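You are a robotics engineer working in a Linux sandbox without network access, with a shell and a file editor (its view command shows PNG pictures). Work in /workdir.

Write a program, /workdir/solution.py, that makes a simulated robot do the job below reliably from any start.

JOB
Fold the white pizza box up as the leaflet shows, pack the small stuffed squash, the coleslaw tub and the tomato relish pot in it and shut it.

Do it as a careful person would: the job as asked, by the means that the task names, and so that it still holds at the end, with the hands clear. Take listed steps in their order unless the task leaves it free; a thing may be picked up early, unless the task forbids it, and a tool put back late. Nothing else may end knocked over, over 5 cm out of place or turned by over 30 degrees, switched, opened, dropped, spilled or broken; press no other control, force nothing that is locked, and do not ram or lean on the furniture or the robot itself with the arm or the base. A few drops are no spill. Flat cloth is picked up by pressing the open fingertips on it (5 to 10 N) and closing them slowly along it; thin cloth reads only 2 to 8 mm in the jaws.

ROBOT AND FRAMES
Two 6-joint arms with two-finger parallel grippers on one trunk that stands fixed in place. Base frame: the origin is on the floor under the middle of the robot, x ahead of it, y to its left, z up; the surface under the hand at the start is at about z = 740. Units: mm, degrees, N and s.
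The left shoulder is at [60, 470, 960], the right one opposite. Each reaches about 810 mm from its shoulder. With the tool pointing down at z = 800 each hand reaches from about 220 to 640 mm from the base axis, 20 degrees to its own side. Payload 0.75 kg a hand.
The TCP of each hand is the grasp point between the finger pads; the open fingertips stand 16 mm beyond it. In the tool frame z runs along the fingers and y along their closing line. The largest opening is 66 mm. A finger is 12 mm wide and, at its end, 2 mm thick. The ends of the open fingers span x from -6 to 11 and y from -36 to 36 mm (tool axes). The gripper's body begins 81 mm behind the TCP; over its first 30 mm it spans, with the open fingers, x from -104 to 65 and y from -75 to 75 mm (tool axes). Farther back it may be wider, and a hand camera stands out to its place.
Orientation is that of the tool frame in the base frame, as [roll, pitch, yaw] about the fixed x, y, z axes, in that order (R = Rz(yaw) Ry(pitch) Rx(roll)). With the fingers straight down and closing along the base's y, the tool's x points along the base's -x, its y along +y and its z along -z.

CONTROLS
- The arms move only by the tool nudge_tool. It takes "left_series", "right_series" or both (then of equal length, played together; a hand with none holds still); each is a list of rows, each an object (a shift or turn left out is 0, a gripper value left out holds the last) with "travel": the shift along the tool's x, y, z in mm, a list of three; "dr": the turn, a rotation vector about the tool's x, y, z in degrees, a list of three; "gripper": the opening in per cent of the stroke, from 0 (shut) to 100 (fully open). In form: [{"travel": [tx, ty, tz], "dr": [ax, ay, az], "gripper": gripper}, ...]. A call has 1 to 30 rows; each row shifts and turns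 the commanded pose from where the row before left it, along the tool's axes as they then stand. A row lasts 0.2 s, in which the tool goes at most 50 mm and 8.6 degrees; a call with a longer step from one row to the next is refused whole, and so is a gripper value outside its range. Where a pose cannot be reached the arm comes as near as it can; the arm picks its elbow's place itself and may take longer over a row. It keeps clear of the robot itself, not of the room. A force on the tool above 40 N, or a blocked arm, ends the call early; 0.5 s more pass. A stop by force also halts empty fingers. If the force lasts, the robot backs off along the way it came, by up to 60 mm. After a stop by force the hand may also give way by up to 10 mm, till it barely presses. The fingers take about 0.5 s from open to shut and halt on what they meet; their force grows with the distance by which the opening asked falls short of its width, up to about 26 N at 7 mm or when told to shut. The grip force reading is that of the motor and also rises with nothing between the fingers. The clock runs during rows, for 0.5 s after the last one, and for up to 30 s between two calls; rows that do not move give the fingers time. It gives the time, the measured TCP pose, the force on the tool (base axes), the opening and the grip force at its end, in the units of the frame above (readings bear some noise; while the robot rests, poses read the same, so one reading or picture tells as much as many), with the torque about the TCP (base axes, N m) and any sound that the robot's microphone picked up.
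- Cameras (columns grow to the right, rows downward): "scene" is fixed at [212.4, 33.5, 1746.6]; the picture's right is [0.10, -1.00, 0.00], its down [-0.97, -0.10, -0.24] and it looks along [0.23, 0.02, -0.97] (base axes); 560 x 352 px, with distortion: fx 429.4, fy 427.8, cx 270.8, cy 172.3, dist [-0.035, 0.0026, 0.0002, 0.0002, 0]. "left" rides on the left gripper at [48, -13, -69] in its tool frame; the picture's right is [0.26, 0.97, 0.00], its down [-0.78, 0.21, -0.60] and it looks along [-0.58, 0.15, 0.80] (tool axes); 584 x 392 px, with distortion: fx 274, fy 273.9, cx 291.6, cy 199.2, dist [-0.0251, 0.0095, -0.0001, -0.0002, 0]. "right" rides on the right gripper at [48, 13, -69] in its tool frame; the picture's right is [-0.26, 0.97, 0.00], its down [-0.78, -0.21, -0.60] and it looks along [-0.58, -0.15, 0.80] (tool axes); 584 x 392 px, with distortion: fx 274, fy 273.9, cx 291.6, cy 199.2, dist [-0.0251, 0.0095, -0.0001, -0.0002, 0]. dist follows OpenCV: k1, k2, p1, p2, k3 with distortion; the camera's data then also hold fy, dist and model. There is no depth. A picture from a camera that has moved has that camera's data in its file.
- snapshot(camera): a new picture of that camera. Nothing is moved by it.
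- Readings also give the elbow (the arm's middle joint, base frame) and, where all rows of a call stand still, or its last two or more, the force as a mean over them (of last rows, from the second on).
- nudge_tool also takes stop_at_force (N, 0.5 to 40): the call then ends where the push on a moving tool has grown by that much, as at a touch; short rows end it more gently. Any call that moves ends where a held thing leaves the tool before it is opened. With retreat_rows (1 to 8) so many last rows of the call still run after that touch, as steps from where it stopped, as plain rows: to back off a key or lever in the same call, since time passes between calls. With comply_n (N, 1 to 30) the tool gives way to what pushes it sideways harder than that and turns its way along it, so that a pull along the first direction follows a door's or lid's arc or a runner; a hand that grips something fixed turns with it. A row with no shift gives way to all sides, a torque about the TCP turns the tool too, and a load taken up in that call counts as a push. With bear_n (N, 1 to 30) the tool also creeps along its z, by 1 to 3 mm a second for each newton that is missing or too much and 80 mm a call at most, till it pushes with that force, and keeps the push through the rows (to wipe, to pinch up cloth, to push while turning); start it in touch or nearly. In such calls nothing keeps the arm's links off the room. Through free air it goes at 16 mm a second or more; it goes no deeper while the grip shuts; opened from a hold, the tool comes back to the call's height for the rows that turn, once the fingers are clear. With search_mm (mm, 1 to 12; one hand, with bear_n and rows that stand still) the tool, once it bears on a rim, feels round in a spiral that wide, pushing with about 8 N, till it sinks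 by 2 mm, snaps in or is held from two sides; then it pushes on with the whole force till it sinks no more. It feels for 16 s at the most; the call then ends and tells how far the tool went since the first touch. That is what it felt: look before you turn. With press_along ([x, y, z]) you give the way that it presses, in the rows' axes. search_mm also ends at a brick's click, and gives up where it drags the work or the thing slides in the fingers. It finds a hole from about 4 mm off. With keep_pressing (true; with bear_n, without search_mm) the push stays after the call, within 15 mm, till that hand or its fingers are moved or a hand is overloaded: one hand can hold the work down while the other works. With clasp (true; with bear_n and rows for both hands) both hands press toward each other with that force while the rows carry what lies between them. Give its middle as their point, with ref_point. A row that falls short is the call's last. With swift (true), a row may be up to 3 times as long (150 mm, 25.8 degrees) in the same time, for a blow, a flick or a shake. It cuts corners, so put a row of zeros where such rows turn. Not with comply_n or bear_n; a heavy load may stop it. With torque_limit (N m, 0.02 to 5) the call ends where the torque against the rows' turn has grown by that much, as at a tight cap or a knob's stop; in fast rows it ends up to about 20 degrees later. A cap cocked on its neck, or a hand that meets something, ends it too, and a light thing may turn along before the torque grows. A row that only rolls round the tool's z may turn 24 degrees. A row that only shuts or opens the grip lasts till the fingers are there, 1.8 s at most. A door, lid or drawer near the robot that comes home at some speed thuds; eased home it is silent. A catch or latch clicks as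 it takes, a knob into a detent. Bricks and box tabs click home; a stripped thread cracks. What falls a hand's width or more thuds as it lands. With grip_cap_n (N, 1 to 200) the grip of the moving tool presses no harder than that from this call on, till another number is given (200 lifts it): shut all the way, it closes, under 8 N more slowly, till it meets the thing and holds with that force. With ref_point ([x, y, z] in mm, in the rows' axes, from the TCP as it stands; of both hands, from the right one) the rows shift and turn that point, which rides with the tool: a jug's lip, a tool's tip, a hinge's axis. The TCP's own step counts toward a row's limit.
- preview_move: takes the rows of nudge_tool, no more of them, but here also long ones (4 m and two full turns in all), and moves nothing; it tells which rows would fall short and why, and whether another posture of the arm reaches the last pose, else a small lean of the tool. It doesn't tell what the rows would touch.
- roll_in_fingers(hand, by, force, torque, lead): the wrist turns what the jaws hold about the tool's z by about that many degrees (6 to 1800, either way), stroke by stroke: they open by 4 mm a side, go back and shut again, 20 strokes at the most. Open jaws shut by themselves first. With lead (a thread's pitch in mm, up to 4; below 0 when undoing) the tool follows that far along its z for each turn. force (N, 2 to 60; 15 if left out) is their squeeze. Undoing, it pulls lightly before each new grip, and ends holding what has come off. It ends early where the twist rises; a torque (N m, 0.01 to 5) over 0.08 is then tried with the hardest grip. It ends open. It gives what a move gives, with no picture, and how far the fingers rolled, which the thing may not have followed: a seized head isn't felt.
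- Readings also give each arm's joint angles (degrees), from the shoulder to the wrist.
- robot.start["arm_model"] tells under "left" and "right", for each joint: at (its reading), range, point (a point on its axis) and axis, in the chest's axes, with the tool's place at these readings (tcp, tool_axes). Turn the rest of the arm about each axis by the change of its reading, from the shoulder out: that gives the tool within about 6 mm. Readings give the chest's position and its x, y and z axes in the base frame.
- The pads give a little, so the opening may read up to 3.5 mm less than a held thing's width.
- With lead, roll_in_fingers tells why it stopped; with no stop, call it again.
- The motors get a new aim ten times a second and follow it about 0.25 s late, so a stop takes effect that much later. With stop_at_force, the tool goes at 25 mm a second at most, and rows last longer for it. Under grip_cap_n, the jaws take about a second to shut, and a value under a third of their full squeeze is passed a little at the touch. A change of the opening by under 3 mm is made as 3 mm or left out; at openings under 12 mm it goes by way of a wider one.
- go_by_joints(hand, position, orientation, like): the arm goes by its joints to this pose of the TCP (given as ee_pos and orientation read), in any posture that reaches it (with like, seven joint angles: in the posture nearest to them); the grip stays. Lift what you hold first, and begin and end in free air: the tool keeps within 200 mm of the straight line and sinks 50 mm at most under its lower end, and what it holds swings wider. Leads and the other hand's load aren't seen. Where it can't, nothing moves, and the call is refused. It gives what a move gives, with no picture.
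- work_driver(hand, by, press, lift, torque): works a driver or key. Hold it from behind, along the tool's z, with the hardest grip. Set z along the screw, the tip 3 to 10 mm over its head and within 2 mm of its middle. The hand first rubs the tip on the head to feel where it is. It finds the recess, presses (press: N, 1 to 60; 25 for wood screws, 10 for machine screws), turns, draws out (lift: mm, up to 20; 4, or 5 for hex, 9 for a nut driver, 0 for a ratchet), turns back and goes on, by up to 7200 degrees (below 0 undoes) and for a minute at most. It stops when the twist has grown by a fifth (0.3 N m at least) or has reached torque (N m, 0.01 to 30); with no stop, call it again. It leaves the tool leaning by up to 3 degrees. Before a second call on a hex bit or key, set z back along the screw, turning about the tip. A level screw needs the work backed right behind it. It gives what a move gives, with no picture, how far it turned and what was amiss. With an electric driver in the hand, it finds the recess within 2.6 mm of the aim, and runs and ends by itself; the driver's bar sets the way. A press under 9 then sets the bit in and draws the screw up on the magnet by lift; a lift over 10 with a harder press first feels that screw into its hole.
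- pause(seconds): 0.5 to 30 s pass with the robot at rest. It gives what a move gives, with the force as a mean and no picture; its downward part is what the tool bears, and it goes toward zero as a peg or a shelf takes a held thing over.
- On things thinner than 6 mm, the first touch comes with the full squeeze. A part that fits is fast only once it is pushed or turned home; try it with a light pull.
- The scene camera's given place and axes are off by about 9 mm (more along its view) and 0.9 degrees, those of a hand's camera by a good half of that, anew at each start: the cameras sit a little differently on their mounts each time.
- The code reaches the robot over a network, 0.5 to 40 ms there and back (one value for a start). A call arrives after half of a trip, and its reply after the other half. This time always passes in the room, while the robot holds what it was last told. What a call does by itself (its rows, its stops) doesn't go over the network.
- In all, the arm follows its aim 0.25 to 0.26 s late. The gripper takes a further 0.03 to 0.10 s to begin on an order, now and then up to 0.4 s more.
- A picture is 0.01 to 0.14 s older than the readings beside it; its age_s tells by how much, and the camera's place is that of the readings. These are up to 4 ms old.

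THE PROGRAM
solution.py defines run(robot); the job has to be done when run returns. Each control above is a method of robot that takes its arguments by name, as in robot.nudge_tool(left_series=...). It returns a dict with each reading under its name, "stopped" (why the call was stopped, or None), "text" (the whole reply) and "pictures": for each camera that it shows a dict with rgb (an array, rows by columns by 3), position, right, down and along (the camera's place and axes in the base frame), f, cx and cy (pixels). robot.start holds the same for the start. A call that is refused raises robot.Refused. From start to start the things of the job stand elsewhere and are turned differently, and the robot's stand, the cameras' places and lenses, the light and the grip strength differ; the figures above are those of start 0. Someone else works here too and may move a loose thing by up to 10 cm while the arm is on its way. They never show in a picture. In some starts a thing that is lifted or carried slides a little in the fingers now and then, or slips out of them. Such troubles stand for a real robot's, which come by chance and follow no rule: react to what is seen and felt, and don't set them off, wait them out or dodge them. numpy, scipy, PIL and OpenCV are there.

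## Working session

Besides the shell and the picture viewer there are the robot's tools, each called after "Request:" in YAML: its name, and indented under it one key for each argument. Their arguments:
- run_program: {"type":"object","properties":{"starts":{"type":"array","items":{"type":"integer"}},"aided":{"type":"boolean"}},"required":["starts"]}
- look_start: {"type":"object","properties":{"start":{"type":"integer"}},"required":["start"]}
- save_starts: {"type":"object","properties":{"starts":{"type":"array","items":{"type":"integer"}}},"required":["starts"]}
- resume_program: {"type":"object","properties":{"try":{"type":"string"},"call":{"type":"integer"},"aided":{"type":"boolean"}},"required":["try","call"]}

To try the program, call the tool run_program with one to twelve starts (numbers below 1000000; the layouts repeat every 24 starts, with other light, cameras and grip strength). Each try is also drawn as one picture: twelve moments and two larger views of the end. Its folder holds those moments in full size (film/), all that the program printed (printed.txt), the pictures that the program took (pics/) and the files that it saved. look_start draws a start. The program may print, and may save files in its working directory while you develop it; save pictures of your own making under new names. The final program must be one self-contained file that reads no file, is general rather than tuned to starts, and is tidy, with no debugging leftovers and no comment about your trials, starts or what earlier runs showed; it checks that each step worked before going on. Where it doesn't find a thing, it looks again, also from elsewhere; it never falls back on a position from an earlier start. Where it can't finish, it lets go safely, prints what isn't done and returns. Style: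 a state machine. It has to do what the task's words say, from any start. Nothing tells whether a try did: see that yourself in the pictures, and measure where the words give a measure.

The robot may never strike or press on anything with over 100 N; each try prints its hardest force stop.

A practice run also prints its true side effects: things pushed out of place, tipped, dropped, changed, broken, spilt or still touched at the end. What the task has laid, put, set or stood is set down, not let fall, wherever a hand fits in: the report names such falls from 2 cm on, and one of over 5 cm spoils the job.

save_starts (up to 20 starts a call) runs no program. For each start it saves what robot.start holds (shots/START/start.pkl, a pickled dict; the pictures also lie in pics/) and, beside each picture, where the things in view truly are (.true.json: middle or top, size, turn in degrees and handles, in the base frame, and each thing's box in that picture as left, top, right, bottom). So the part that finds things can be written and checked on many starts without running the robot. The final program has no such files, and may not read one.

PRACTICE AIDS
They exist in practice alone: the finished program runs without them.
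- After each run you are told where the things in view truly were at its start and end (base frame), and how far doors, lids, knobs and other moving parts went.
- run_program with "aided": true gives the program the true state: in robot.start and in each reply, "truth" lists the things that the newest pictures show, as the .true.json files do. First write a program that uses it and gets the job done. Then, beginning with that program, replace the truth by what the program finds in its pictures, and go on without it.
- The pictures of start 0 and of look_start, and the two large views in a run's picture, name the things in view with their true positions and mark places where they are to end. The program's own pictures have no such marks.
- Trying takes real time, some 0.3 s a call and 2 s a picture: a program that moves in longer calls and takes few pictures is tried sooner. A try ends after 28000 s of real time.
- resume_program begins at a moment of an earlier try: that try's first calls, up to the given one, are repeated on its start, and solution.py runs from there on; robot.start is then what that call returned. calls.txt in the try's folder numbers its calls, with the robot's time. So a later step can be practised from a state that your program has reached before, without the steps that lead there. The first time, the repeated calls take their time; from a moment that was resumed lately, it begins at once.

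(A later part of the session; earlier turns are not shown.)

Request:
run_program:
  starts: [0,12,22,9,18,1,7,14]
  aided: true

```text
start 0: the program ran to its end; ended at 1011 s after 617 calls; force stops 0; side effects: none; picture: runs/090_start0/film.png
truly, at the start (base frame, mm): white pizza box middle [437.0, -16.0, 741.0], turned 175.0 degrees; small stuffed squash middle [590.0, 323.0, 768.0], turned -76.0 degrees; white pizza box inside top [437.0, -17.0, 743.0], turned 175.0 degrees; coleslaw tub middle [473.0, 294.0, 769.0], turned -76.0 degrees; tomato relish pot middle [399.0, 275.0, 765.0], turned -76.0 degrees; white pizza box right side middle [311.0, -5.0, 741.0], turned to 0.0 degrees (shut 90.0, open 0.0); white pizza box right back ear middle [302.0, -116.0, 741.0], turned to 0.0 degrees (shut 90.0, open 0.0); white pizza box back wall middle [428.0, -127.0, 741.0], turned to -0.0 degrees (shut 90.0, open 0.0); white pizza box right front ear middle [321.0, 107.0, 741.0], turned to -0.0 degrees (shut 90.0, open 0.0); white pizza box front wall middle [446.0, 95.0, 741.0], turned to -0.0 degrees (shut 90.0, open 0.0); white pizza box wall top middle [449.0, 123.0, 741.0], turned to -0.0 degrees (shut 90.0, open 0.0); white pizza box right lid wing middle [303.0, -226.0, 741.0], turned to 0.0 degrees (shut 90.0, open 0.0); white pizza box lid middle [419.0, -232.0, 741.0], turned to 0.0 degrees (shut 90.0, open 0.0); white pizza box left side middle [563.0, -26.0, 741.0], turned to 0.0 degrees (shut 90.0, open 0.0); white pizza box inner wall middle [451.0, 150.0, 741.0], turned to -0.0 degrees (shut 90.0, open 0.0); white pizza box left back ear middle [553.0, -137.0, 741.0], turned to 0.0 degrees (shut 90.0, open 0.0)
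truly, at the end (base frame, mm): white pizza box middle [396.0, -144.0, 741.0], turned 123.0 degrees; small stuffed squash middle [364.0, -110.0, 761.0], turned 124.0 degrees; white pizza box inside top [394.0, -145.0, 743.0], turned 123.0 degrees; coleslaw tub middle [444.0, -159.0, 762.0], turned 135.0 degrees; tomato relish pot middle [385.0, -188.0, 758.0], turned -179.0 degrees; checked napkin middle [603.0, -652.0, 760.0], its own corners [[695.0, -612.0, 741.0], [656.0, -704.0, 741.0], [613.0, -772.0, 755.0], [500.0, -519.0, 741.0]], 33% lying open; white pizza box left back ear middle [370.0, -249.0, 766.0], turned to 97.7 degrees (shut 90.0, open 0.0); cherry cheese board middle [517.0, 305.0, 745.0], turned -76.0 degrees; white pizza box left side middle [451.0, -229.0, 766.0], turned to 90.1 degrees (shut 90.0, open 0.0); white pizza box back wall middle [323.0, -191.0, 766.0], turned to 89.8 degrees (shut 90.0, open 0.0)
truly, parts that move: white pizza box right side turns from 90 (shut) to 0 (open) degrees: 0 at the start, 0 to 146.6 on the way, 90.6 at the end; white pizza box right back ear turns from 90 (shut) to 0 (open) degrees: 0 at the start, -24.6 to 172 on the way, 101 at the end; white pizza box back wall turns from 90 (shut) to 0 (open) degrees: -0 at the start, -0.4 to 90.9 on the way, 89.8 at the end; white pizza box right front ear turns from 90 (shut) to 0 (open) degrees: -0 at the start, -24.3 to 126.7 on the way, 89.6 at the end; white pizza box front wall turns from 90 (shut) to 0 (open) degrees: -0 at the start, -0.2 to 90.5 on the way, 89.5 at the end; white pizza box wall top turns from 90 (shut) to 0 (open) degrees: -0 at the start, -0.1 to 137 on the way, 83.1 at the end; white pizza box right lid wing turns from 90 (shut) to 0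 (open) degrees: 0 at the start, 0 to 94.5 on the way, 88 at the end; white pizza box lid turns from 90 (shut) to 0 (open) degrees: 0 at the start, -0.5 to 91.2 on the way, 91.2 at the end

start 12: the program ran to its end; ended at 982 s after 607 calls; force stops 0; side effects: none; picture: runs/090_start12/film.png
truly, at the start (base frame, mm): white pizza box middle [422.0, -164.0, 741.0], turned -180.0 degrees; small stuffed squash middle [593.0, 152.0, 768.0], turned -86.0 degrees; white pizza box inside top [422.0, -165.0, 743.0], turned -180.0 degrees; coleslaw tub middle [473.0, 145.0, 769.0], turned -86.0 degrees; tomato relish pot middle [396.0, 140.0, 765.0], turned -86.0 degrees; cherry cheese board middle [518.0, 147.0, 745.0], turned -86.0 degrees; white pizza box right side middle [296.0, -164.0, 741.0], turned to -0.0 degrees (shut 90.0, open 0.0); white pizza box back wall middle [422.0, -275.0, 741.0], turned to -0.0 degrees (shut 90.0, open 0.0); white pizza box front wall middle [422.0, -53.0, 741.0], turned to -0.0 degrees (shut 90.0, open 0.0); white pizza box right back ear middle [296.0, -275.0, 741.0], turned to 0.0 degrees (shut 90.0, open 0.0); white pizza box right front ear middle [296.0, -52.0, 741.0], turned to -0.0 degrees (shut 90.0, open 0.0); white pizza box wall top middle [421.0, -25.0, 741.0], turned to -0.0 degrees (shut 90.0, open 0.0); white pizza box left side middle [548.0, -163.0, 741.0], turned to 0.0 degrees (shut 90.0, open 0.0); white pizza box inner wall middle [421.0, 3.0, 741.0], turned to -0.0 degrees (shut 90.0, open 0.0); white pizza box left back ear middle [548.0, -274.0, 741.0], turned to 0.0 degrees (shut 90.0, open 0.0); white pizza box left front ear middle [548.0, -51.0, 741.0], turned to -0.0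 degrees (shut 90.0, open 0.0)
truly, at the end (base frame, mm): white pizza box middle [440.0, -125.0, 741.0], turned 119.0 degrees; small stuffed squash middle [410.0, -91.0, 761.0], turned 118.0 degrees; white pizza box inside top [438.0, -126.0, 743.0], turned 119.0 degrees; coleslaw tub middle [487.0, -146.0, 762.0], turned 141.0 degrees; tomato relish pot middle [428.0, -171.0, 758.0], turned 162.0 degrees; white pizza box left back ear middle [406.0, -229.0, 766.0], turned to 97.9 degrees (shut 90.0, open 0.0); white pizza box left lid wing middle [485.0, -212.0, 769.0], turned to 87.8 degrees (shut 90.0, open 0.0); white pizza box left side middle [489.0, -215.0, 766.0], turned to 89.5 degrees (shut 90.0, open 0.0); white pizza box back wall middle [364.0, -167.0, 766.0], turned to 90.5 degrees (shut 90.0, open 0.0)
truly, parts that move: white pizza box right side turns from 90 (shut) to 0 (open) degrees: -0 at the start, -0 to 145.5 on the way, 90.4 at the end; white pizza box back wall turns from 90 (shut) to 0 (open) degrees: -0 at the start, -1.3 to 90.8 on the way, 90.5 at the end; white pizza box front wall turns from 90 (shut) to 0 (open) degrees: -0 at the start, -0.2 to 90.4 on the way, 89.4 at the end; white pizza box right back ear turns from 90 (shut) to 0 (open) degrees: 0 at the start, -21.6 to 172 on the way, 99.1 at the end; white pizza box right front ear turns from 90 (shut) to 0 (open) degrees: -0 at the start, -21.3 to 126.2 on the way, 89.6 at the end; white pizza box wall top turns from 90 (shut) to 0 (open) degrees: -0 at the start, -0.1 to 138.1 on the way, 85 at the end; white pizza box left side turns from 90 (shut) to 0 (open) degrees: 0 at the start, 0 to 148.7 on the way, 89.5 at the end; white pizza box inner wall turns from 90 (shut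) to 0 (open) degrees: -0 at the start, -2 to 104.3 on the way, 94.2 at the end

start 22: the program ran to its end; ended at 1238 s after 763 calls; force stops 3, the hardest at 56 N; side effects: none; picture: runs/090_start22/film.png
truly, at the start (base frame, mm): white pizza box middle [311.0, -292.0, 741.0], turned 178.0 degrees; small stuffed squash middle [462.0, 81.0, 768.0], turned -65.0 degrees; white pizza box inside top [311.0, -293.0, 743.0], turned 178.0 degrees; coleslaw tub middle [353.0, 31.0, 769.0], turned -65.0 degrees; tomato relish pot middle [283.0, -1.0, 765.0], turned -65.0 degrees; white pizza box inner wall middle [318.0, -125.0, 741.0], turned to -0.0 degrees (shut 90.0, open 0.0); cherry cheese board middle [394.0, 50.0, 745.0], turned -65.0 degrees; white pizza box wall top middle [317.0, -152.0, 741.0], turned to -0.0 degrees (shut 90.0, open 0.0); white pizza box left back ear middle [433.0, -407.0, 741.0], turned to 0.0 degrees (shut 90.0, open 0.0); white pizza box front wall middle [316.0, -180.0, 741.0], turned to -0.0 degrees (shut 90.0, open 0.0); pizza box leaflet middle [615.0, -341.0, 873.0], turned -87.0 degrees; white pizza box left lid wing middle [419.0, -516.0, 741.0], turned to 0.0 degrees (shut 90.0, open 0.0); white pizza box right front ear middle [190.0, -175.0, 741.0], turned to -0.0 degrees (shut 90.0, open 0.0); white pizza box back wall middle [307.0, -403.0, 741.0], turned to -0.0 degrees (shut 90.0, open 0.0); white pizza box left side middle [438.0, -296.0, 741.0], turned to 0.0 degrees (shut 90.0, open 0.0); white pizza box lid middle [304.0, -509.0, 741.0], turned to 0.0 degrees (shut 90.0, open 0.0)
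truly, at the end (base frame, mm): white pizza box middle [336.0, -206.0, 741.0], turned 111.0 degrees; small stuffed squash middle [303.0, -173.0, 761.0], turned 114.0 degrees; white pizza box inside top [334.0, -206.0, 743.0], turned 111.0 degrees; coleslaw tub middle [370.0, -239.0, 762.0], turned 94.0 degrees; tomato relish pot middle [309.0, -261.0, 758.0], turned 70.0 degrees; white pizza box left back ear middle [289.0, -303.0, 765.0], turned to 100.7 degrees (shut 90.0, open 0.0); white pizza box left lid wing middle [368.0, -298.0, 771.0], turned to 88.1 degrees (shut 90.0, open 0.0); white pizza box left side middle [372.0, -300.0, 766.0], turned to 91.0 degrees (shut 90.0, open 0.0); pizza box leaflet middle [615.0, -340.0, 873.0], turned -87.0 degrees; white pizza box back wall middle [254.0, -237.0, 766.0], turned to 88.8 degrees (shut 90.0, open 0.0); white pizza box lid middle [330.0, -208.0, 790.0], turned to 91.4 degrees (shut 90.0, open 0.0); checked napkin middle [503.0, -855.0, 760.0], its own corners [[595.0, -812.0, 741.0], [556.0, -904.0, 741.0], [517.0, -971.0, 756.0], [404.0, -733.0, 741.0]], 30% lying open; white pizza box wall top middle [414.0, -176.0, 790.0], turned to 94.4 degrees (shut 90.0, open 0.0); white pizza box lid flap middle [402.0, -180.0, 770.0], turned to 103.0 degrees (shut 90.0, open 0.0)
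truly, parts that move: white pizza box inner wall turns from 90 (shut) to 0 (open) degrees: -0 at the start, -2 to 109.7 on the way, 84.8 at the end; white pizza box wall top turns from 90 (shut) to 0 (open) degrees: -0 at the start, -0 to 137.3 on the way, 94.4 at the end; white pizza box left back ear turns from 90 (shut) to 0 (open) degrees: 0 at the start, -18.3 to 171.8 on the way, 100.7 at the end; white pizza box front wall turns from 90 (shut) to 0 (open) degrees: -0 at the start, -0.2 to 90.5 on the way, 89.5 at the end; white pizza box left lid wing turns from 90 (shut) to 0 (open) degrees: 0 at the start, 0 to 90.6 on the way, 88.1 at the end; white pizza box right front ear turns from 90 (shut) to 0 (open) degrees: -0 at the start, -23.3 to 126.7 on the way, 89.6 at the end; white pizza box back wall turns from 90 (shut) to 0 (open) degrees: -0 at the start, -1.9 to 90.7 on the way, 88.8 at the end; white pizza box left side turns from 90 (shut) to 0 (open) degrees: 0 at the start, 0 to 144.2 on the way, 91 at the end

start 9: the program ran to its end; ended at 1227 s after 725 calls; force stops 8, the hardest at 54 N; side effects: check napkin on the floor; check napkin was pushed out of place; picture: runs/090_start9/film.png
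truly, at the start (base frame, mm): white pizza box middle [440.0, -197.0, 741.0], turned 166.0 degrees; small stuffed squash middle [475.0, 66.0, 768.0], turned -94.0 degrees; white pizza box inside top [439.0, -198.0, 743.0], turned 166.0 degrees; coleslaw tub middle [355.0, 74.0, 769.0], turned -94.0 degrees; tomato relish pot middle [279.0, 79.0, 765.0], turned -94.0 degrees; white pizza box right back ear middle [291.0, -273.0, 741.0], turned to 0.0 degrees (shut 90.0, open 0.0); white pizza box right side middle [317.0, -166.0, 741.0], turned to 0.0 degrees (shut 90.0, open 0.0); white pizza box back wall middle [413.0, -305.0, 741.0], turned to -0.0 degrees (shut 90.0, open 0.0); cherry cheese board middle [400.0, 71.0, 745.0], turned -94.0 degrees; white pizza box right lid wing middle [273.0, -382.0, 741.0], turned to 0.0 degrees (shut 90.0, open 0.0); white pizza box lid middle [387.0, -407.0, 741.0], turned to 0.0 degrees (shut 90.0, open 0.0); white pizza box right front ear middle [345.0, -57.0, 741.0], turned to -0.0 degrees (shut 90.0, open 0.0); white pizza box front wall middle [467.0, -89.0, 741.0], turned to -0.0 degrees (shut 90.0, open 0.0); white pizza box left back ear middle [535.0, -335.0, 741.0], turned to 0.0 degrees (shut 90.0, open 0.0); white pizza box left side middle [562.0, -227.0, 741.0], turned to 0.0 degrees (shut 90.0, open 0.0); white pizza box wall top middle [474.0, -62.0, 741.0], turned to -0.0 degrees (shut 90.0, open 0.0)
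truly, at the end (base frame, mm): white pizza box middle [386.0, -740.0, 742.0], turned 170.0 degrees; small stuffed squash middle [475.0, 66.0, 768.0], turned -94.0 degrees; white pizza box inside top [386.0, -742.0, 743.0], turned 170.0 degrees; coleslaw tub middle [355.0, 74.0, 769.0], turned -94.0 degrees; tomato relish pot middle [279.0, 79.0, 765.0], turned -94.0 degrees; white pizza box inner wall middle [408.0, -614.0, 783.0], turned to 21.4 degrees (shut 90.0, open 0.0); white pizza box wall top middle [409.0, -607.0, 756.0], turned to 71.8 degrees (shut 90.0, open 0.0); white pizza box right front ear middle [327.0, -636.0, 768.0], turned to 71.7 degrees (shut 90.0, open 0.0); white pizza box front wall middle [405.0, -631.0, 747.0], turned to 13.1 degrees (shut 90.0, open 0.0); white pizza box left front ear middle [477.0, -660.0, 768.0], turned to 68.4 degrees (shut 90.0, open 0.0); white pizza box right side middle [284.0, -722.0, 766.0], turned to 84.9 degrees (shut 90.0, open 0.0); white pizza box left side middle [488.0, -758.0, 766.0], turned to 85.7 degrees (shut 90.0, open 0.0); white pizza box right back ear middle [292.0, -820.0, 768.0], turned to 65.5 degrees (shut 90.0, open 0.0); white pizza box left back ear middle [447.0, -846.0, 768.0], turned to 66.0 degrees (shut 90.0, open 0.0); white pizza box back wall middle [367.0, -850.0, 742.0], turned to -0.0 degrees (shut 90.0, open 0.0); white pizza box lid middle [349.0, -954.0, 742.0], turned to 0.0 degrees (shut 90.0, open 0.0)
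truly, parts that move: white pizza box right back ear turns from 90 (shut) to 0 (open) degrees: 0 at the start, -28.1 to 119.3 on the way, 65.5 at the end; white pizza box right side turns from 90 (shut) to 0 (open) degrees: 0 at the start, 0 to 148.2 on the way, 84.9 at the end; white pizza box back wall turns from 90 (shut) to 0 (open) degrees: -0 at the start, -1 to 0.3 on the way, -0 at the end; white pizza box right lid wing turns from 90 (shut) to 0 (open) degrees: 0 at the start, 0 to 0.3 on the way, 0.3 at the end; white pizza box lid turns from 90 (shut) to 0 (open) degrees: 0 at the start, -1.7 to 0.1 on the way, 0 at the end; white pizza box right front ear turns from 90 (shut) to 0 (open) degrees: -0 at the start, -27.8 to 127.1 on the way, 71.7 at the end; white pizza box front wall turns from 90 (shut) to 0 (open) degrees: -0 at the start, -0.2 to 85.7 on the way, 13.1 at the end; white pizza box left back ear turns from 90 (shut) to 0 (open) degrees: 0 at the start, -29.3 to 120.2 on the way, 66 at the end

start 18: the program ran to its end; ended at 988 s after 595 calls; force stops 0; side effects: none; picture: runs/090_start18/film.png
truly, at the start (base frame, mm): white pizza box middle [511.0, -321.0, 741.0], turned -171.0 degrees; small stuffed squash middle [597.0, 101.0, 768.0], turned -54.0 degrees; white pizza box inside top [511.0, -322.0, 743.0], turned -171.0 degrees; coleslaw tub middle [501.0, 30.0, 769.0], turned -54.0 degrees; tomato relish pot middle [439.0, -15.0, 765.0], turned -54.0 degrees; white pizza box right side middle [386.0, -340.0, 741.0], turned to 0.0 degrees (shut 90.0, open 0.0); white pizza box right front ear middle [370.0, -228.0, 741.0], turned to -0.0 degrees (shut 90.0, open 0.0); white pizza box right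 back ear middle [403.0, -449.0, 741.0], turned to 0.0 degrees (shut 90.0, open 0.0); white pizza box front wall middle [494.0, -211.0, 741.0], turned to -0.0 degrees (shut 90.0, open 0.0); white pizza box wall top middle [490.0, -183.0, 741.0], turned to -0.0 degrees (shut 90.0, open 0.0); white pizza box back wall middle [528.0, -431.0, 741.0], turned to -0.0 degrees (shut 90.0, open 0.0); white pizza box inner wall middle [486.0, -156.0, 741.0], turned to -0.0 degrees (shut 90.0, open 0.0); white pizza box right lid wing middle [429.0, -556.0, 741.0], turned to 0.0 degrees (shut 90.0, open 0.0); white pizza box left side middle [636.0, -302.0, 741.0], turned to 0.0 degrees (shut 90.0, open 0.0); white pizza box left front ear middle [619.0, -191.0, 741.0], turned to -0.0 degrees (shut 90.0, open 0.0); white pizza box lid middle [544.0, -535.0, 741.0], turned to 0.0 degrees (shut 90.0, open 0.0)
truly, at the end (base frame, mm): white pizza box middle [418.0, -148.0, 742.0], turned 157.0 degrees; small stuffed squash middle [594.0, 111.0, 768.0], turned -61.0 degrees; white pizza box inside top [417.0, -149.0, 743.0], turned 157.0 degrees; coleslaw tub middle [490.0, 52.0, 769.0], turned -61.0 degrees; tomato relish pot middle [423.0, 14.0, 765.0], turned -61.0 degrees; white pizza box wall top middle [450.0, -71.0, 790.0], turned to 94.9 degrees (shut 90.0, open 0.0); white pizza box inner wall middle [449.0, -74.0, 766.0], turned to 84.3 degrees (shut 90.0, open 0.0); white pizza box front wall middle [452.0, -68.0, 766.0], turned to 89.4 degrees (shut 90.0, open 0.0); white pizza box right side middle [324.0, -108.0, 766.0], turned to 89.8 degrees (shut 90.0, open 0.0); white pizza box left lid wing middle [432.0, -393.0, 757.0], turned to 52.7 degrees (shut 90.0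, open 0.0); white pizza box right back ear middle [319.0, -192.0, 766.0], turned to 98.4 degrees (shut 90.0, open 0.0); white pizza box left front ear middle [517.0, -99.0, 766.0], turned to 89.6 degrees (shut 90.0, open 0.0); white pizza box left side middle [512.0, -187.0, 766.0], turned to 89.8 degrees (shut 90.0, open 0.0); white pizza box left back ear middle [456.0, -250.0, 766.0], turned to 98.2 degrees (shut 90.0, open 0.0); white pizza box lid middle [334.0, -348.0, 741.0], turned to 0.0 degrees (shut 90.0, open 0.0); white pizza box lid flap middle [304.0, -419.0, 761.0], turned to 102.9 degrees (shut 90.0, open 0.0)
truly, parts that move: white pizza box right side turns from 90 (shut) to 0 (open) degrees: 0 at the start, 0 to 148.1 on the way, 89.8 at the end; white pizza box right front ear turns from 90 (shut) to 0 (open) degrees: -0 at the start, -27.8 to 125.6 on the way, 89.6 at the end; white pizza box right back ear turns from 90 (shut) to 0 (open) degrees: 0 at the start, -27.9 to 169.6 on the way, 98.4 at the end; white pizza box front wall turns from 90 (shut) to 0 (open) degrees: -0 at the start, -0.2 to 90.5 on the way, 89.4 at the end; white pizza box wall top turns from 90 (shut) to 0 (open) degrees: -0 at the start, -0 to 136.4 on the way, 94.9 at the end; white pizza box back wall turns from 90 (shut) to 0 (open) degrees: -0 at the start, -1.8 to 0.6 on the way, -0.9 at the end; white pizza box inner wall turns from 90 (shut) to 0 (open) degrees: -0 at the start, -2.2 to 105.2 on the way, 84.3 at the end; white pizza box right lid wing turns from 90 (shut) to 0 (open) degrees: 0 at the start, 0 to 89.2 on the way, 46.8 at the end

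start 1: the program ran to its end; ended at 999 s after 499 calls; force stops 9, the hardest at 52 N; side effects: supper box on the floor; picture: runs/090_start1/film.png
truly, at the start (base frame, mm): white pizza box middle [479.0, -153.0, 741.0], turned -169.0 degrees; small stuffed squash middle [706.0, 208.0, 768.0], turned -76.0 degrees; white pizza box inside top [480.0, -154.0, 743.0], turned -169.0 degrees; coleslaw tub middle [590.0, 180.0, 769.0], turned -76.0 degrees; tomato relish pot middle [515.0, 162.0, 765.0], turned -76.0 degrees; white pizza box right side middle [356.0, -177.0, 741.0], turned to 0.0 degrees (shut 90.0, open 0.0); white pizza box right front ear middle [334.0, -67.0, 741.0], turned to -0.0 degrees (shut 90.0, open 0.0); white pizza box right back ear middle [378.0, -286.0, 741.0], turned to 0.0 degrees (shut 90.0, open 0.0); white pizza box front wall middle [458.0, -44.0, 741.0], turned to -0.0 degrees (shut 90.0, open 0.0); white pizza box wall top middle [452.0, -16.0, 741.0], turned to -0.0 degrees (shut 90.0, open 0.0); white pizza box back wall middle [501.0, -262.0, 741.0], turned to -0.0 degrees (shut 90.0, open 0.0); white pizza box inner wall middle [447.0, 11.0, 741.0], turned to -0.0 degrees (shut 90.0, open 0.0); white pizza box left side middle [603.0, -128.0, 741.0], turned to 0.0 degrees (shut 90.0, open 0.0); white pizza box left front ear middle [581.0, -18.0, 741.0], turned to -0.0 degrees (shut 90.0, open 0.0); white pizza box right lid wing middle [409.0, -392.0, 741.0], turned to 0.0 degrees (shut 90.0, open 0.0); white pizza box lid middle [522.0, -366.0, 741.0], turned to 0.0 degrees (shut 90.0, open 0.0)
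truly, at the end (base frame, mm): white pizza box middle [238.0, -861.0, 2.0], turned 132.0 degrees; small stuffed squash middle [706.0, 208.0, 768.0], turned -76.0 degrees; white pizza box inside top [237.0, -862.0, 3.0], turned 132.0 degrees; coleslaw tub middle [590.0, 180.0, 769.0], turned -76.0 degrees; tomato relish pot middle [515.0, 162.0, 765.0], turned -76.0 degrees
truly, parts that move: white pizza box right side turns from 90 (shut) to 0 (open) degrees: 0 at the start, 0 to 143.7 on the way, 68.9 at the end; white pizza box right front ear turns from 90 (shut) to 0 (open) degrees: -0 at the start, -16.7 to 104.4 on the way, 55.7 at the end; white pizza box right back ear turns from 90 (shut) to 0 (open) degrees: 0 at the start, -17 to 123.9 on the way, 68.8 at the end; white pizza box front wall turns from 90 (shut) to 0 (open) degrees: -0 at the start, -0.2 to 87 on the way, 26.7 at the end; white pizza box wall top turns from 90 (shut) to 0 (open) degrees: -0 at the start, -0.1 to 157.3 on the way, 48 at the end; white pizza box back wall turns from 90 (shut) to 0 (open) degrees: -0 at the start, -3.4 to 0.2 on the way, -2.8 at the end; white pizza box inner wall turns from 90 (shut) to 0 (open) degrees: -0 at the start, -6 to 14.9 on the way, -1 at the end; white pizza box left side turns from 90 (shut) to 0 (open) degrees: 0 at the start, 0 to 148.6 on the way, 72 at the end

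start 7: the program ran to its end; ended at 1214 s after 720 calls; force stops 5, the hardest at 54 N; side effects: supper box on the floor; check napkin was pushed out of place; picture: runs/090_start7/film.png
truly, at the start (base frame, mm): white pizza box middle [320.0, -24.0, 741.0], turned 179.0 degrees; small stuffed squash middle [415.0, 276.0, 768.0], turned 88.0 degrees; white pizza box inside top [320.0, -25.0, 743.0], turned 179.0 degrees; coleslaw tub middle [535.0, 273.0, 769.0], turned 88.0 degrees; tomato relish pot middle [612.0, 271.0, 765.0], turned 88.0 degrees; cherry cheese board middle [490.0, 274.0, 745.0], turned 88.0 degrees; white pizza box right side middle [193.0, -21.0, 741.0], turned to -0.0 degrees (shut 90.0, open 0.0); white pizza box back wall middle [318.0, -135.0, 741.0], turned to -0.0 degrees (shut 90.0, open 0.0); white pizza box front wall middle [322.0, 88.0, 741.0], turned to -0.0 degrees (shut 90.0, open 0.0); white pizza box right back ear middle [192.0, -132.0, 741.0], turned to 0.0 degrees (shut 90.0, open 0.0); white pizza box right front ear middle [196.0, 91.0, 741.0], turned to -0.0 degrees (shut 90.0, open 0.0); white pizza box wall top middle [322.0, 115.0, 741.0], turned to -0.0 degrees (shut 90.0, open 0.0); white pizza box left side middle [446.0, -26.0, 741.0], turned to 0.0 degrees (shut 90.0, open 0.0); white pizza box inner wall middle [323.0, 143.0, 741.0], turned to -0.0 degrees (shut 90.0, open 0.0); white pizza box left back ear middle [443.0, -137.0, 741.0], turned to 0.0 degrees (shut 90.0, open 0.0); white pizza box left front ear middle [448.0, 86.0, 741.0], turned to -0.0 degrees (shut 90.0, open 0.0)
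truly, at the end (base frame, mm): white pizza box middle [331.0, -940.0, 1.0], turned 96.0 degrees; small stuffed squash middle [415.0, 276.0, 768.0], turned 88.0 degrees; coleslaw tub middle [535.0, 273.0, 769.0], turned 88.0 degrees; tomato relish pot middle [612.0, 271.0, 765.0], turned 88.0 degrees; cherry cheese board middle [490.0, 274.0, 745.0], turned 88.0 degrees
truly, parts that move: white pizza box right side turns from 90 (shut) to 0 (open) degrees: -0 at the start, -0 to 140.8 on the way, 72.2 at the end; white pizza box back wall turns from 90 (shut) to 0 (open) degrees: -0 at the start, -3.3 to 0.5 on the way, -1.5 at the end; white pizza box front wall turns from 90 (shut) to 0 (open) degrees: -0 at the start, -0.3 to 83.8 on the way, 26.5 at the end; white pizza box right back ear turns from 90 (shut) to 0 (open) degrees: 0 at the start, -13 to 122 on the way, 67 at the end; white pizza box right front ear turns from 90 (shut) to 0 (open) degrees: -0 at the start, -13 to 127.2 on the way, 72.3 at the end; white pizza box wall top turns from 90 (shut) to 0 (open) degrees: -0 at the start, -0.1 to 150.2 on the way, 50.6 at the end; white pizza box left side turns from 90 (shut) to 0 (open) degrees: 0 at the start, 0 to 146 on the way, 70 at the end; white pizza box inner wall turns from 90 (shut) to 0 (open) degrees: -0 at the start, -5.6 to 14.9 on the way, -1.5 at the end

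start 14: the program ran to its end; ended at 1276 s after 749 calls; force stops 1, the hardest at 40 N; side effects: none; picture: runs/090_start14/film.png
truly, at the start (base frame, mm): white pizza box middle [392.0, -203.0, 741.0], turned 169.0 degrees; small stuffed squash middle [360.0, 106.0, 768.0], turned 83.0 degrees; white pizza box inside top [391.0, -204.0, 743.0], turned 169.0 degrees; coleslaw tub middle [479.0, 91.0, 769.0], turned 83.0 degrees; tomato relish pot middle [555.0, 81.0, 765.0], turned 83.0 degrees; cherry cheese board middle [434.0, 96.0, 745.0], turned 83.0 degrees; white pizza box right side middle [268.0, -179.0, 741.0], turned to 0.0 degrees (shut 90.0, open 0.0); white pizza box back wall middle [371.0, -312.0, 741.0], turned to -0.0 degrees (shut 90.0, open 0.0); white pizza box inner wall middle [423.0, -39.0, 741.0], turned to -0.0 degrees (shut 90.0, open 0.0); white pizza box right front ear middle [289.0, -69.0, 741.0], turned to -0.0 degrees (shut 90.0, open 0.0); white pizza box front wall middle [413.0, -93.0, 741.0], turned to -0.0 degrees (shut 90.0, open 0.0); white pizza box right back ear middle [247.0, -288.0, 741.0], turned to 0.0 degrees (shut 90.0, open 0.0); white pizza box wall top middle [418.0, -66.0, 741.0], turned to -0.0 degrees (shut 90.0, open 0.0); white pizza box left side middle [516.0, -226.0, 741.0], turned to 0.0 degrees (shut 90.0, open 0.0); white pizza box left back ear middle [494.0, -335.0, 741.0], turned to 0.0 degrees (shut 90.0, open 0.0); white pizza box left front ear middle [537.0, -116.0, 741.0], turned to -0.0 degrees (shut 90.0, open 0.0)
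truly, at the end (base frame, mm): white pizza box middle [382.0, -126.0, 741.0], turned 122.0 degrees; small stuffed squash middle [351.0, -88.0, 761.0], turned -57.0 degrees; white pizza box inside top [381.0, -127.0, 743.0], turned 122.0 degrees; coleslaw tub middle [430.0, -140.0, 762.0], turned -43.0 degrees; tomato relish pot middle [372.0, -177.0, 758.0], turned -7.0 degrees; white pizza box left back ear middle [355.0, -231.0, 766.0], turned to 97.9 degrees (shut 90.0, open 0.0); white pizza box left side middle [437.0, -212.0, 766.0], turned to 89.4 degrees (shut 90.0, open 0.0); pizza box leaflet middle [682.0, -355.0, 873.0], turned -101.0 degrees; white pizza box back wall middle [309.0, -172.0, 766.0], turned to 90.4 degrees (shut 90.0, open 0.0)
truly, parts that move: white pizza box right side turns from 90 (shut) to 0 (open) degrees: 0 at the start, 0 to 147 on the way, 89.7 at the end; white pizza box back wall turns from 90 (shut) to 0 (open) degrees: -0 at the start, -1.3 to 90.8 on the way, 90.4 at the end; white pizza box inner wall turns from 90 (shut) to 0 (open) degrees: -0 at the start, -1.9 to 106.7 on the way, 95.5 at the end; white pizza box right front ear turns from 90 (shut) to 0 (open) degrees: -0 at the start, -25.6 to 127.5 on the way, 89.6 at the end; white pizza box front wall turns from 90 (shut) to 0 (open) degrees: -0 at the start, -0.2 to 90.5 on the way, 89.4 at the end; white pizza box right back ear turns from 90 (shut) to 0 (open) degrees: 0 at the start, -26 to 172 on the way, 99.9 at the end; white pizza box wall top turns from 90 (shut) to 0 (open) degrees: -0 at the start, -0 to 140.4 on the way, 83.6 at the end; white pizza box left side turns from 90 (shut) to 0 (open) degrees: 0 at the start, 0 to 148.4 on the way, 89.4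 at the end
```

```bash
cd /workdir; python3 sum.py 090 | cut -c1-2300
```

```text
0  SURVEY|0  SIDES|16 >D388,-153,-5 fs 14|38 fs 34|53 fs 72|68 fs 88|84 >S438,-193,-28 ns 14|109 ns 34|124 ns 71|140 ns 87|155  EARS|155 Orb|164 Orb|173 Orb|184 >S380,-199,12 Orb|203  ROLL|203 wt 15|219 wt 15 25|233 wt 25 41|248 wt 41 77 77|265  FRONT|265 fw nfe=72[est 84] 15|281 fw nfe=72[est 84] 27|296 fw nfe=72[est 85] ? nfe=75[est 87] 44|316  FRONT|316 Loc nfe=75[est 87] Sh Sh Sh <click, click>|343  EARS|343 Sec|354 Sec|363  FLAPS|363 >S450,-69,-8 fwg 17|387 fwg 17 43|403 nw 18|417 nw 47|433 fl 20|448 fl 62|463 fl 103|477  LID|477 Rai|519  PACK|519 re:.00(1,0) co:.00(2,-0) sq:.97(-2,-3) >S377,-39,-9 Pac re:.00(14,2) ?|543 Pac co:.87(4,-2) ?|554 Pac sq:.74(-4,-2) ?|566  LID|566 >S385,-146,-60 Cla 82 ? 82 ?|608  LID|608 Pre 91|616  HANDS|616 "PRINT The box is folded, packed and shut" 
  END call 617 t 1011 cpu 69 ns=91 fs=90 nfe=90 ffe=90 nbe=101 fbe=98 fw=90 wt=83 iw=96 bw=90 l=91 nw=88 fwg=88 fl=103
1  SURVEY|0  SIDES|16 >D394,-213,11 fs 17|37 fs 37|52 fs Sh 71|67 fs 88|83 >S456,-262,-32 ns 16|107 ns 37|122 ns 74|137 ns 85|153  EARS|153 Orb S40|163 Orb S40|172 Orb|183 Orb|193 Orb|204  ROLL|204 >S427,-286,-2 wt 16|228 wt 16 28|242 wt 28 75 75|261  FRONT|261 fw 15|277 fw ns=70[est 81] 29|291 fw ns=70[est 81] 40|310  FRONT|310 Loc ns=74[est 87] S41 S42 S45 S44 S44 S52 S44 ? nfe=60[est 80]|335 Loc nfe=60[est 80]|358 Loc ? nfe=55[est 80]|383 Loc nfe=55[est 80] ? nfe=55[est 79]|408 Loc nfe=55[est 79] Sh Sh ? <thud> ? ? ? ? "the box is not to be seen"|439 Loc ? ? ? ? ? "the box is not to be seen"|449 Loc ? ? ? ? ? "the box is not to be seen"|459 Loc ? ? ? ? ? "the box is not to be seen"|469 Loc ? ? ? ? ? "the box is not to be seen"|479 Loc ? ? ? ? ? "the box is not to be seen"|489 Loc ? ? ?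 ? ? "the box is not to be seen" "the job got no further than 'lock front'" 
  END call 499 t 999 cpu 266 ns=69 fs=72 nfe=56 ffe=70 nbe=69 fbe=68 fw=27 wt=48
7  SURVEY|0  SIDES|16 fs 16|30 fs 34|45 fs 73|60 fs 86|76 >S408,-164,-22 ns 0|98 ns 14|112 ns 34|127 ns 72|143 ns 84|157  EARS|157 Orb|167 Orb|176 >S338,-202,8 Orb|193 Orb|202  ROLL|202 wt 14 14|219 wt 22 22|236 wt 30|251 wt 30 77 77|270  FRONT|270 fw 15|286 fw 25|301 fw ? 41|321  FRONT|321 Loc S50 S53 S54 S40 ? wt=86[est 68]|347 Loc wt=86[est 70]|371 Loc ? fw=14[est 53] ERR(4.1,17.3,0.5) ffe=67[est 80]|398 Loc ? ffe=67[est 80] ERR(5.2,13.3,0.4) ffe=67[est 80]|426 >S356,-239,10 ffe=67[est 80] Loc ? fw=14[est 39] ERR(3.2,13.9,-0.1) ffe=67[est 80]|463 Loc fw=14[est 78] ERR(2.6,9.9,-0.2) ffe=67[est 80]|489 Loc ffe=67[est 80]|512 Loc ffe=67[est 80]|540 >S369,-259,-4 ? fw=14[est 32] Loc ? fw=14[est 32] ERR(3.8,15.6,0.3) ffe=67[est 80]|578 Loc ERR(4.2,25.9,0.5) ffe=67[est 82] "the box was not where it had been"|581 Loc ffe=67[est 81] "the box was not where it had been"|584 Loc ? ffe=67[est 81]|610 Loc ERR(-1.4,16.2,0.1) ffe=67[est 80] ERR(-1.2,10.2,0.0) ffe=67[est 80]|632 Loc ? fw=14[est 46]|657 Loc ? ffe=67[est 80] ERR(5.9,13.7,0.1) ffe=67[est 80]|684 Loc ? ? nfe=71[est 82] Sh S50 ? ? <thud, thud> ? ? ? "the box is not to be seen" "the job got no further than 'lock front'" 
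  END call 720 t 1214 cpu 139 ns=72 fs=70 nfe=72 ffe=68 nbe=67 fbe=67 fw=26 wt=51
9  SURVEY|0  SIDES|16 ns 18|30 ns 37|43 ns 74|59 ns 88|75 >S376,-198,-4 fs 14|98 fs 30|113 fs 68|128 fs 88|144  EARS|144 Orb|155 Orb|166 >S433,-216,-27 Orb|183 Orb|192  ROLL|192 >S396,-250,4 wt 15 15|218 wt 27|233 wt 27 42|247 wt 42 80 80|265  FRONT|265 fw 14|281 fw 15|295 fw 28|308 fw 40|326  FRONT|326 Loc S40 S46 S48 S50 S54 S45 S42 S42 ERR(-11.0,7.2,-0.4) ns=87[est 77]|350 Loc ERR(-6.2,9.4,-0.1) ns=87[est 77] ERR(-4.5,25.6,-0.3) ffe=69[est 89]|372 Loc ? ffe=69[est 89]|399 Loc ? ffe=68[est 80] ERR(-11.1,14.3,-0.5) ffe=68[est 80]|426 Loc ? fw=22[est 48] ERR(-10.8,16.3,-0.2) ffe=68[est 80]|453 >S415,-287,-1 ffe=68[est 90] Loc ? fw=20[est 45] ERR(-4.6,34.0,0.0) ffe=68[est 89]|488 Loc ? ffe=68[est 89] "the box was not where it had been"|494 Loc ? ffe=68[est 89]|522 Loc ? fw=18[est 64] ERR(-10.2,14.4,-0.2) ffe=68[est 80]|548 Loc ? fw=17[est 45] ERR(-7.7,27.6,0.1) ffe=68[est 80]|579 Loc ? nfe=72[est 85] ERR(-6.5,30.0,0.1) fw=15[est 67]|606 >S398,-301,3 ? nfe=71[est 81] "the box was not where it had been"|612 >S418,-287,-7 ? nfe=71[est 82] ? fw=16[est 72] Loc ? fw=15[est 72]|652 Loc wt=72[est 55]|675 Loc ERR(-10.7,14.5,-0.6) ffe=68[est 80]|698 Loc ? fw=13[est 44] ERR(-8.7,21.4,-0.3) ffe=68[est 80] "the job got no further than 'lock front'" 
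  END call 725 t 1227 cpu 131 ns=85 fs=86 nfe=72 ffe=68 nbe=66 fbe=66 fw=13 wt=72 iw=21
12  SURVEY|0  SIDES|16 fs 16|30 fs 34|43 fs 73|59 fs 88|75 >S459,-244,-31 ns 14|99 ns 33|114 ns 70|128 ns 86|142  EARS|142 Orb|152 Orb ?|164 Orb|175 >S422,-286,-1 Orb|193  ROLL|193 wt 16 16|210 wt 29|225 wt 29 75 75|244  FRONT|244 fw 15|258 fw 28|273 fw nfe=71[est 83] 44|292  FRONT|292 Loc nfe=76[est 86] Sh <click, click>|319  EARS|319 Sec|330 Sec|339  FLAPS|339 fl 21|354 fl 66|370 fl 103|385 >S428,-369,19 ? fwg 19[est 9]|413 fwg 19[est 8] 19[est 10] 51|429 nw 20|445 nw 45|461  LID|461 >S431,-71,9 Rai fwg=48[est 38]|512  PACK|512 re:.00(-0,-2) co:.00(-1,-2) sq:.94(-4,-1) Pac re:.92(11,2) ?|527 Pac co:.77(-2,-3) ?|539 Pac sq:.70(-11,-2) ?|552  LID|552 >S432,-123,-63 ? fwg=48[est 38] Cla nw=47[est 21] 81[est 92] 81[est 42]|597  LID|597 Pre bw=91[est 80] 81[est 91] 91|606  HANDS|606 "PRINT The box is folded, packed and shut" 
  END call 607 t 982 cpu 67 ns=90 fs=90 nfe=90 ffe=90 nbe=99 fbe=98 fw=89 wt=85 iw=94 bw=90 l=91 nw=88 fwg=88 fl=103
14  SURVEY|0  SIDES|16 fs 15|30 fs 37|44 fs 74|59 fs 88|75 >S410,-192,-22 ns 17|101 ns 38|114 ns Sh 72|129 ns 87|144  EARS|144 Orb|155 Orb|164 Orb|175 >S362,-234,1 Orb S40|195  ROLL|195 wt 16 16|212 wt 26|227 wt 26 38|241 wt 38 78 78|259  FRONT|259 fw 15|274 fw 30|289 fw 44|308  FRONT|308 Loc Sh Sh <click, click>|332  EARS|332 Sec|343 Sec|352  FLAPS|352 fl 19|367 fl 40|383 fl 73|398 fl 103|414 >S507,-100,-35 fwg 20|438 fwg 47|453 nw 18|469 nw 47|485  LID|485 >S370,-102,-5 Rai "the lid's wing is not between the finger"|518 Rai ? ? l=13[est 23] ? fwg=51[est 41]|556 >S364,-112,-10 fwg=51[est 41] Rai fwg=51[est 41] ? fwg=51[est 38]|586 >S367,-109,-8 fwg=51[est 38] Rai fwg=51[est 38] ? fwg=51[est 38]|617 >S376,-107,-7 fwg=51[est 38] Rai fwg=51[est 38]|646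  PACK|646 re:.99(-4,-2) co:.99(-4,-2) sq:.88(-3,-6) >S318,-41,-9 fwg=51[est 39] ? Pac re:.81(2,-3) ?|672 Pac co:.88(5,-5) ?|683 Pac sq:.90(-0,0) ?|696  LID|696 >S378,-140,-59 Cla 73 ? 73 ?|740  LID|740 Pre 90|748  HANDS|748 "PRINT The box is folded, packed and shut" 
  END call 749 t 1276 cpu 89 ns=90 fs=89 nfe=90 ffe=90 nbe=100 fbe=98 fw=89 wt=84 iw=96 bw=90 l=90 nw=88 fwg=88 fl=103
18  SURVEY|0  SIDES|16 ns 15|30 ns 36|45 ns 73|59 ns 88|73 >S472,-281,-41 fs 17|95 fs 30|110 fs 68|125 fs 87|141  EARS|141 Orb|151 Orb|162 Orb|171 Orb|182  ROLL|182 >S414,-295,8 wt 15|205 wt 15 28|218 wt 28 75 75|235  FRONT|235 fw 16|250 fw 29|265 fw ? 44|284  FRONT|284 Loc <click, click>|310  EARS|310 Sec|319 Sec|328  FLAPS|328 fwg 21[est 14]|343 fwg 21[est 14] 21[est 16] 48|358 nw 20|373 nw 47|389 fl 21|403 fl 64|419 fl 103|434  LID|434 >S394,-141,-12 ? ? Rai "the lid's wing is not between the finger"|473 Rai "the lid's wing is not between the finger"|486 Rai "the lid's wing is not between the finger"|497 >S399,-148,-9 wt=93[est 82] Rai wt=93[est 82] "the lid's wing is not between the finger"|520 Rai wt=95[est 82] "the lid's wing is not between the finger"|533 Rai wt=95[est 82] "the lid's wing is not between the finger"|546 >S409,-149,-9 wt=95[est 83] Rai wt=95[est 84] "the lid's wing is not between the finger"|569 Rai wt=95[est 83] "the lid's wing is not between the finger"|582 Rai wt=95[est 83] "the lid's wing is not between the finger" "the job got no further than 'raise lid'." 
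  END call 595 t 988 cpu 52 ns=90 fs=90 nfe=90 ffe=90 nbe=98 fbe=98 fw=89 wt=95 iw=84 nw=47 fwg=53 fl=103
22  SURVEY|0  SIDES|16 fs!21 17|31 fs!21 33|46 fs!24 67|60 fs!22 85|76 >D393,-333,-2 >D399,-401,-5 ns!14 5|106 ns!12 S56 S43 14|125 ns!5 35|140 ns!5 70|156 ns!5 86|172  EARS|172 >S388,-242,-4 >S363,-267,-15 >S295,-340,6 Orb|207 Orb|218 >S363,-272,-14 >S388,-236,-4 Orb|245 >S364,-240,-16 Orb!21|264  ROLL|264 wt 15|278 wt 15 28 28|294 wt 28 77 77|313  FRONT|313 fw 15|327 fw 30|340 fw 43|360  FRONT|360 Loc Sh <click, click>|383  EARS|383 Sec|394 Sec|405  FLAPS|405 fl 8|421 fl S43 11|432 fl 37|445 fl 72|461 fl 103|477 >S335,-433,26 ? nw 21|504 nw 46|520 fwg ? 22|534 fwg ? 48|549  LID|549 >S304,-173,4 Rai "the lid's wing is not between the finger"|583 Rai "the lid's wing is not between the finger"|596 Rai "the lid's wing is not between the finger"|609 >S298,-169,7 wt=92[est 82] Rai wt=92[est 81] ERR(-11.9,4.2,1.1) wt=94[est 82]|651  PACK|651 re:.89(-4,8) co:.96(-3,3) sq:.58(-12,-6) sq:.44(-107,159) sq:.95(-9,5) Pac!20 re:.83(-4,3) ?|671 Pac co:.96(-5,4) "the coleslaw tub is not quite where it w"|674 Pac co:.00(-4,4) ?|687 >S325,-137,6 wt=94[est 82] Pac sq:.69(-19,-1) ?|709  LID|709 >S326,-198,-74 wt=94[est 82] Cla!23 wt=94[est 82] 79 ?|752  LID|752 Pre wt=94[est 82] 91|762  HANDS|762 "PRINT The box is folded, packed and shut" 
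  END call 763 t 1238 cpu 76 ns=91 fs=91 nfe=90 ffe=90 nbe=90 fbe=101 fw=90 wt=94 iw=85 bw=89 l=91 nw=88 fwg=88 fl=103
```

View /workdir/runs/090_start0/film.png

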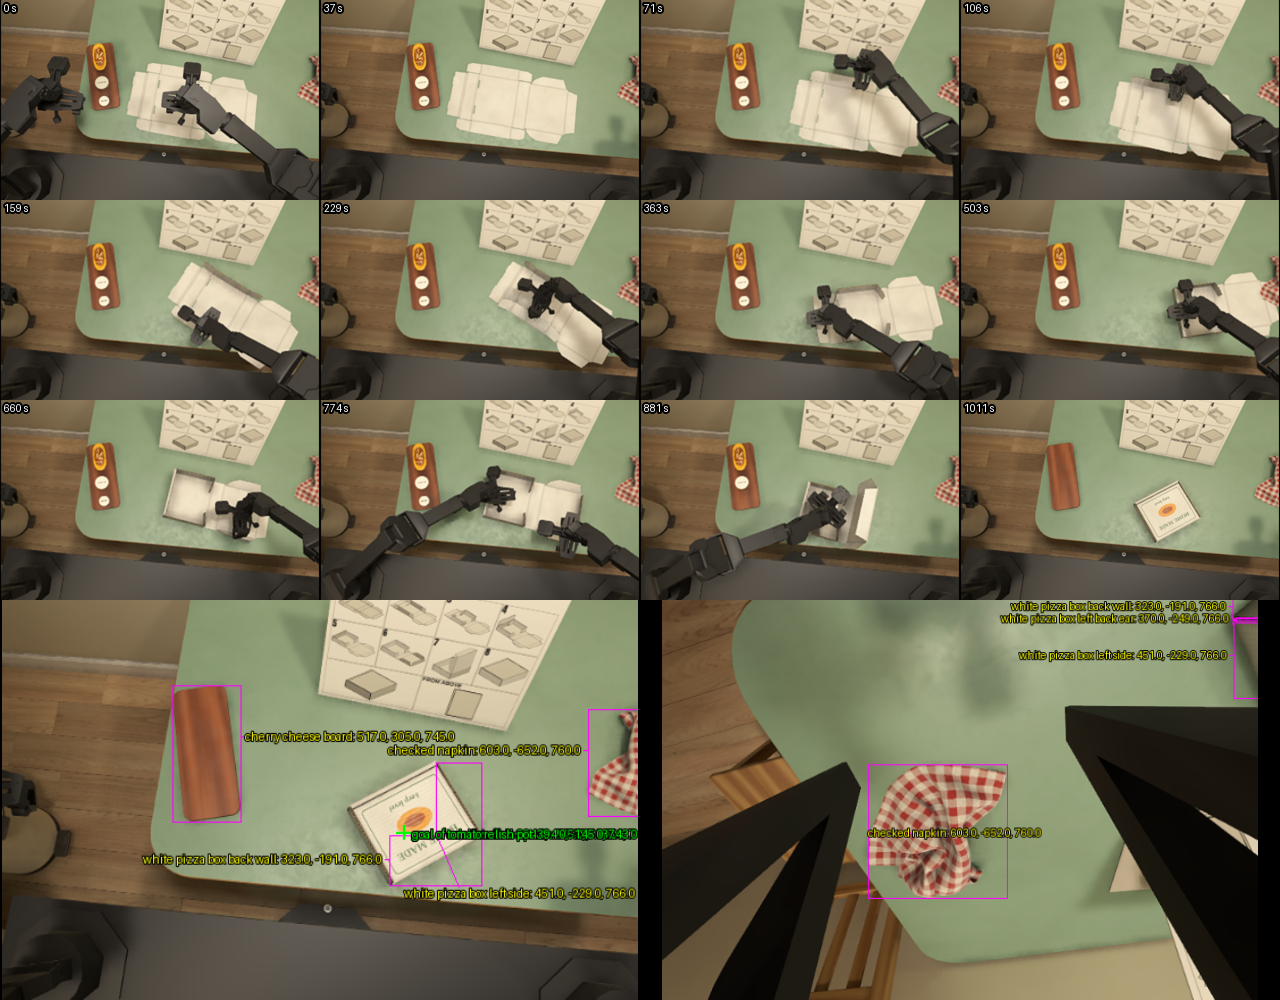

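```bash
cd /workdir; cat > seg.sh <<'E'
#!/bin/bash
# seg.sh RUN_startK from_call to_call
awk -v a=$2 -v b=$3 '/^== /{n=$4} /^   [0-9]+ /{n=$1} n>=a && n<=b' runs/$1*/out.txt | sed 's/<carry_out//; s/carry_out/co/g' | cut -c1-${4:-230}
E
chmod +x seg.sh; ./seg.sh 090_start12/ 273 319 | tail -n +4; echo; ./seg.sh 090_start9/ 316 350
```

```text
awk: fatal: cannot open file `runs/090_start12/*/out.txt' for reading: No such file or directory
awk: fatal: cannot open file `runs/090_start9/*/out.txt' for reading: No such file or directory
```

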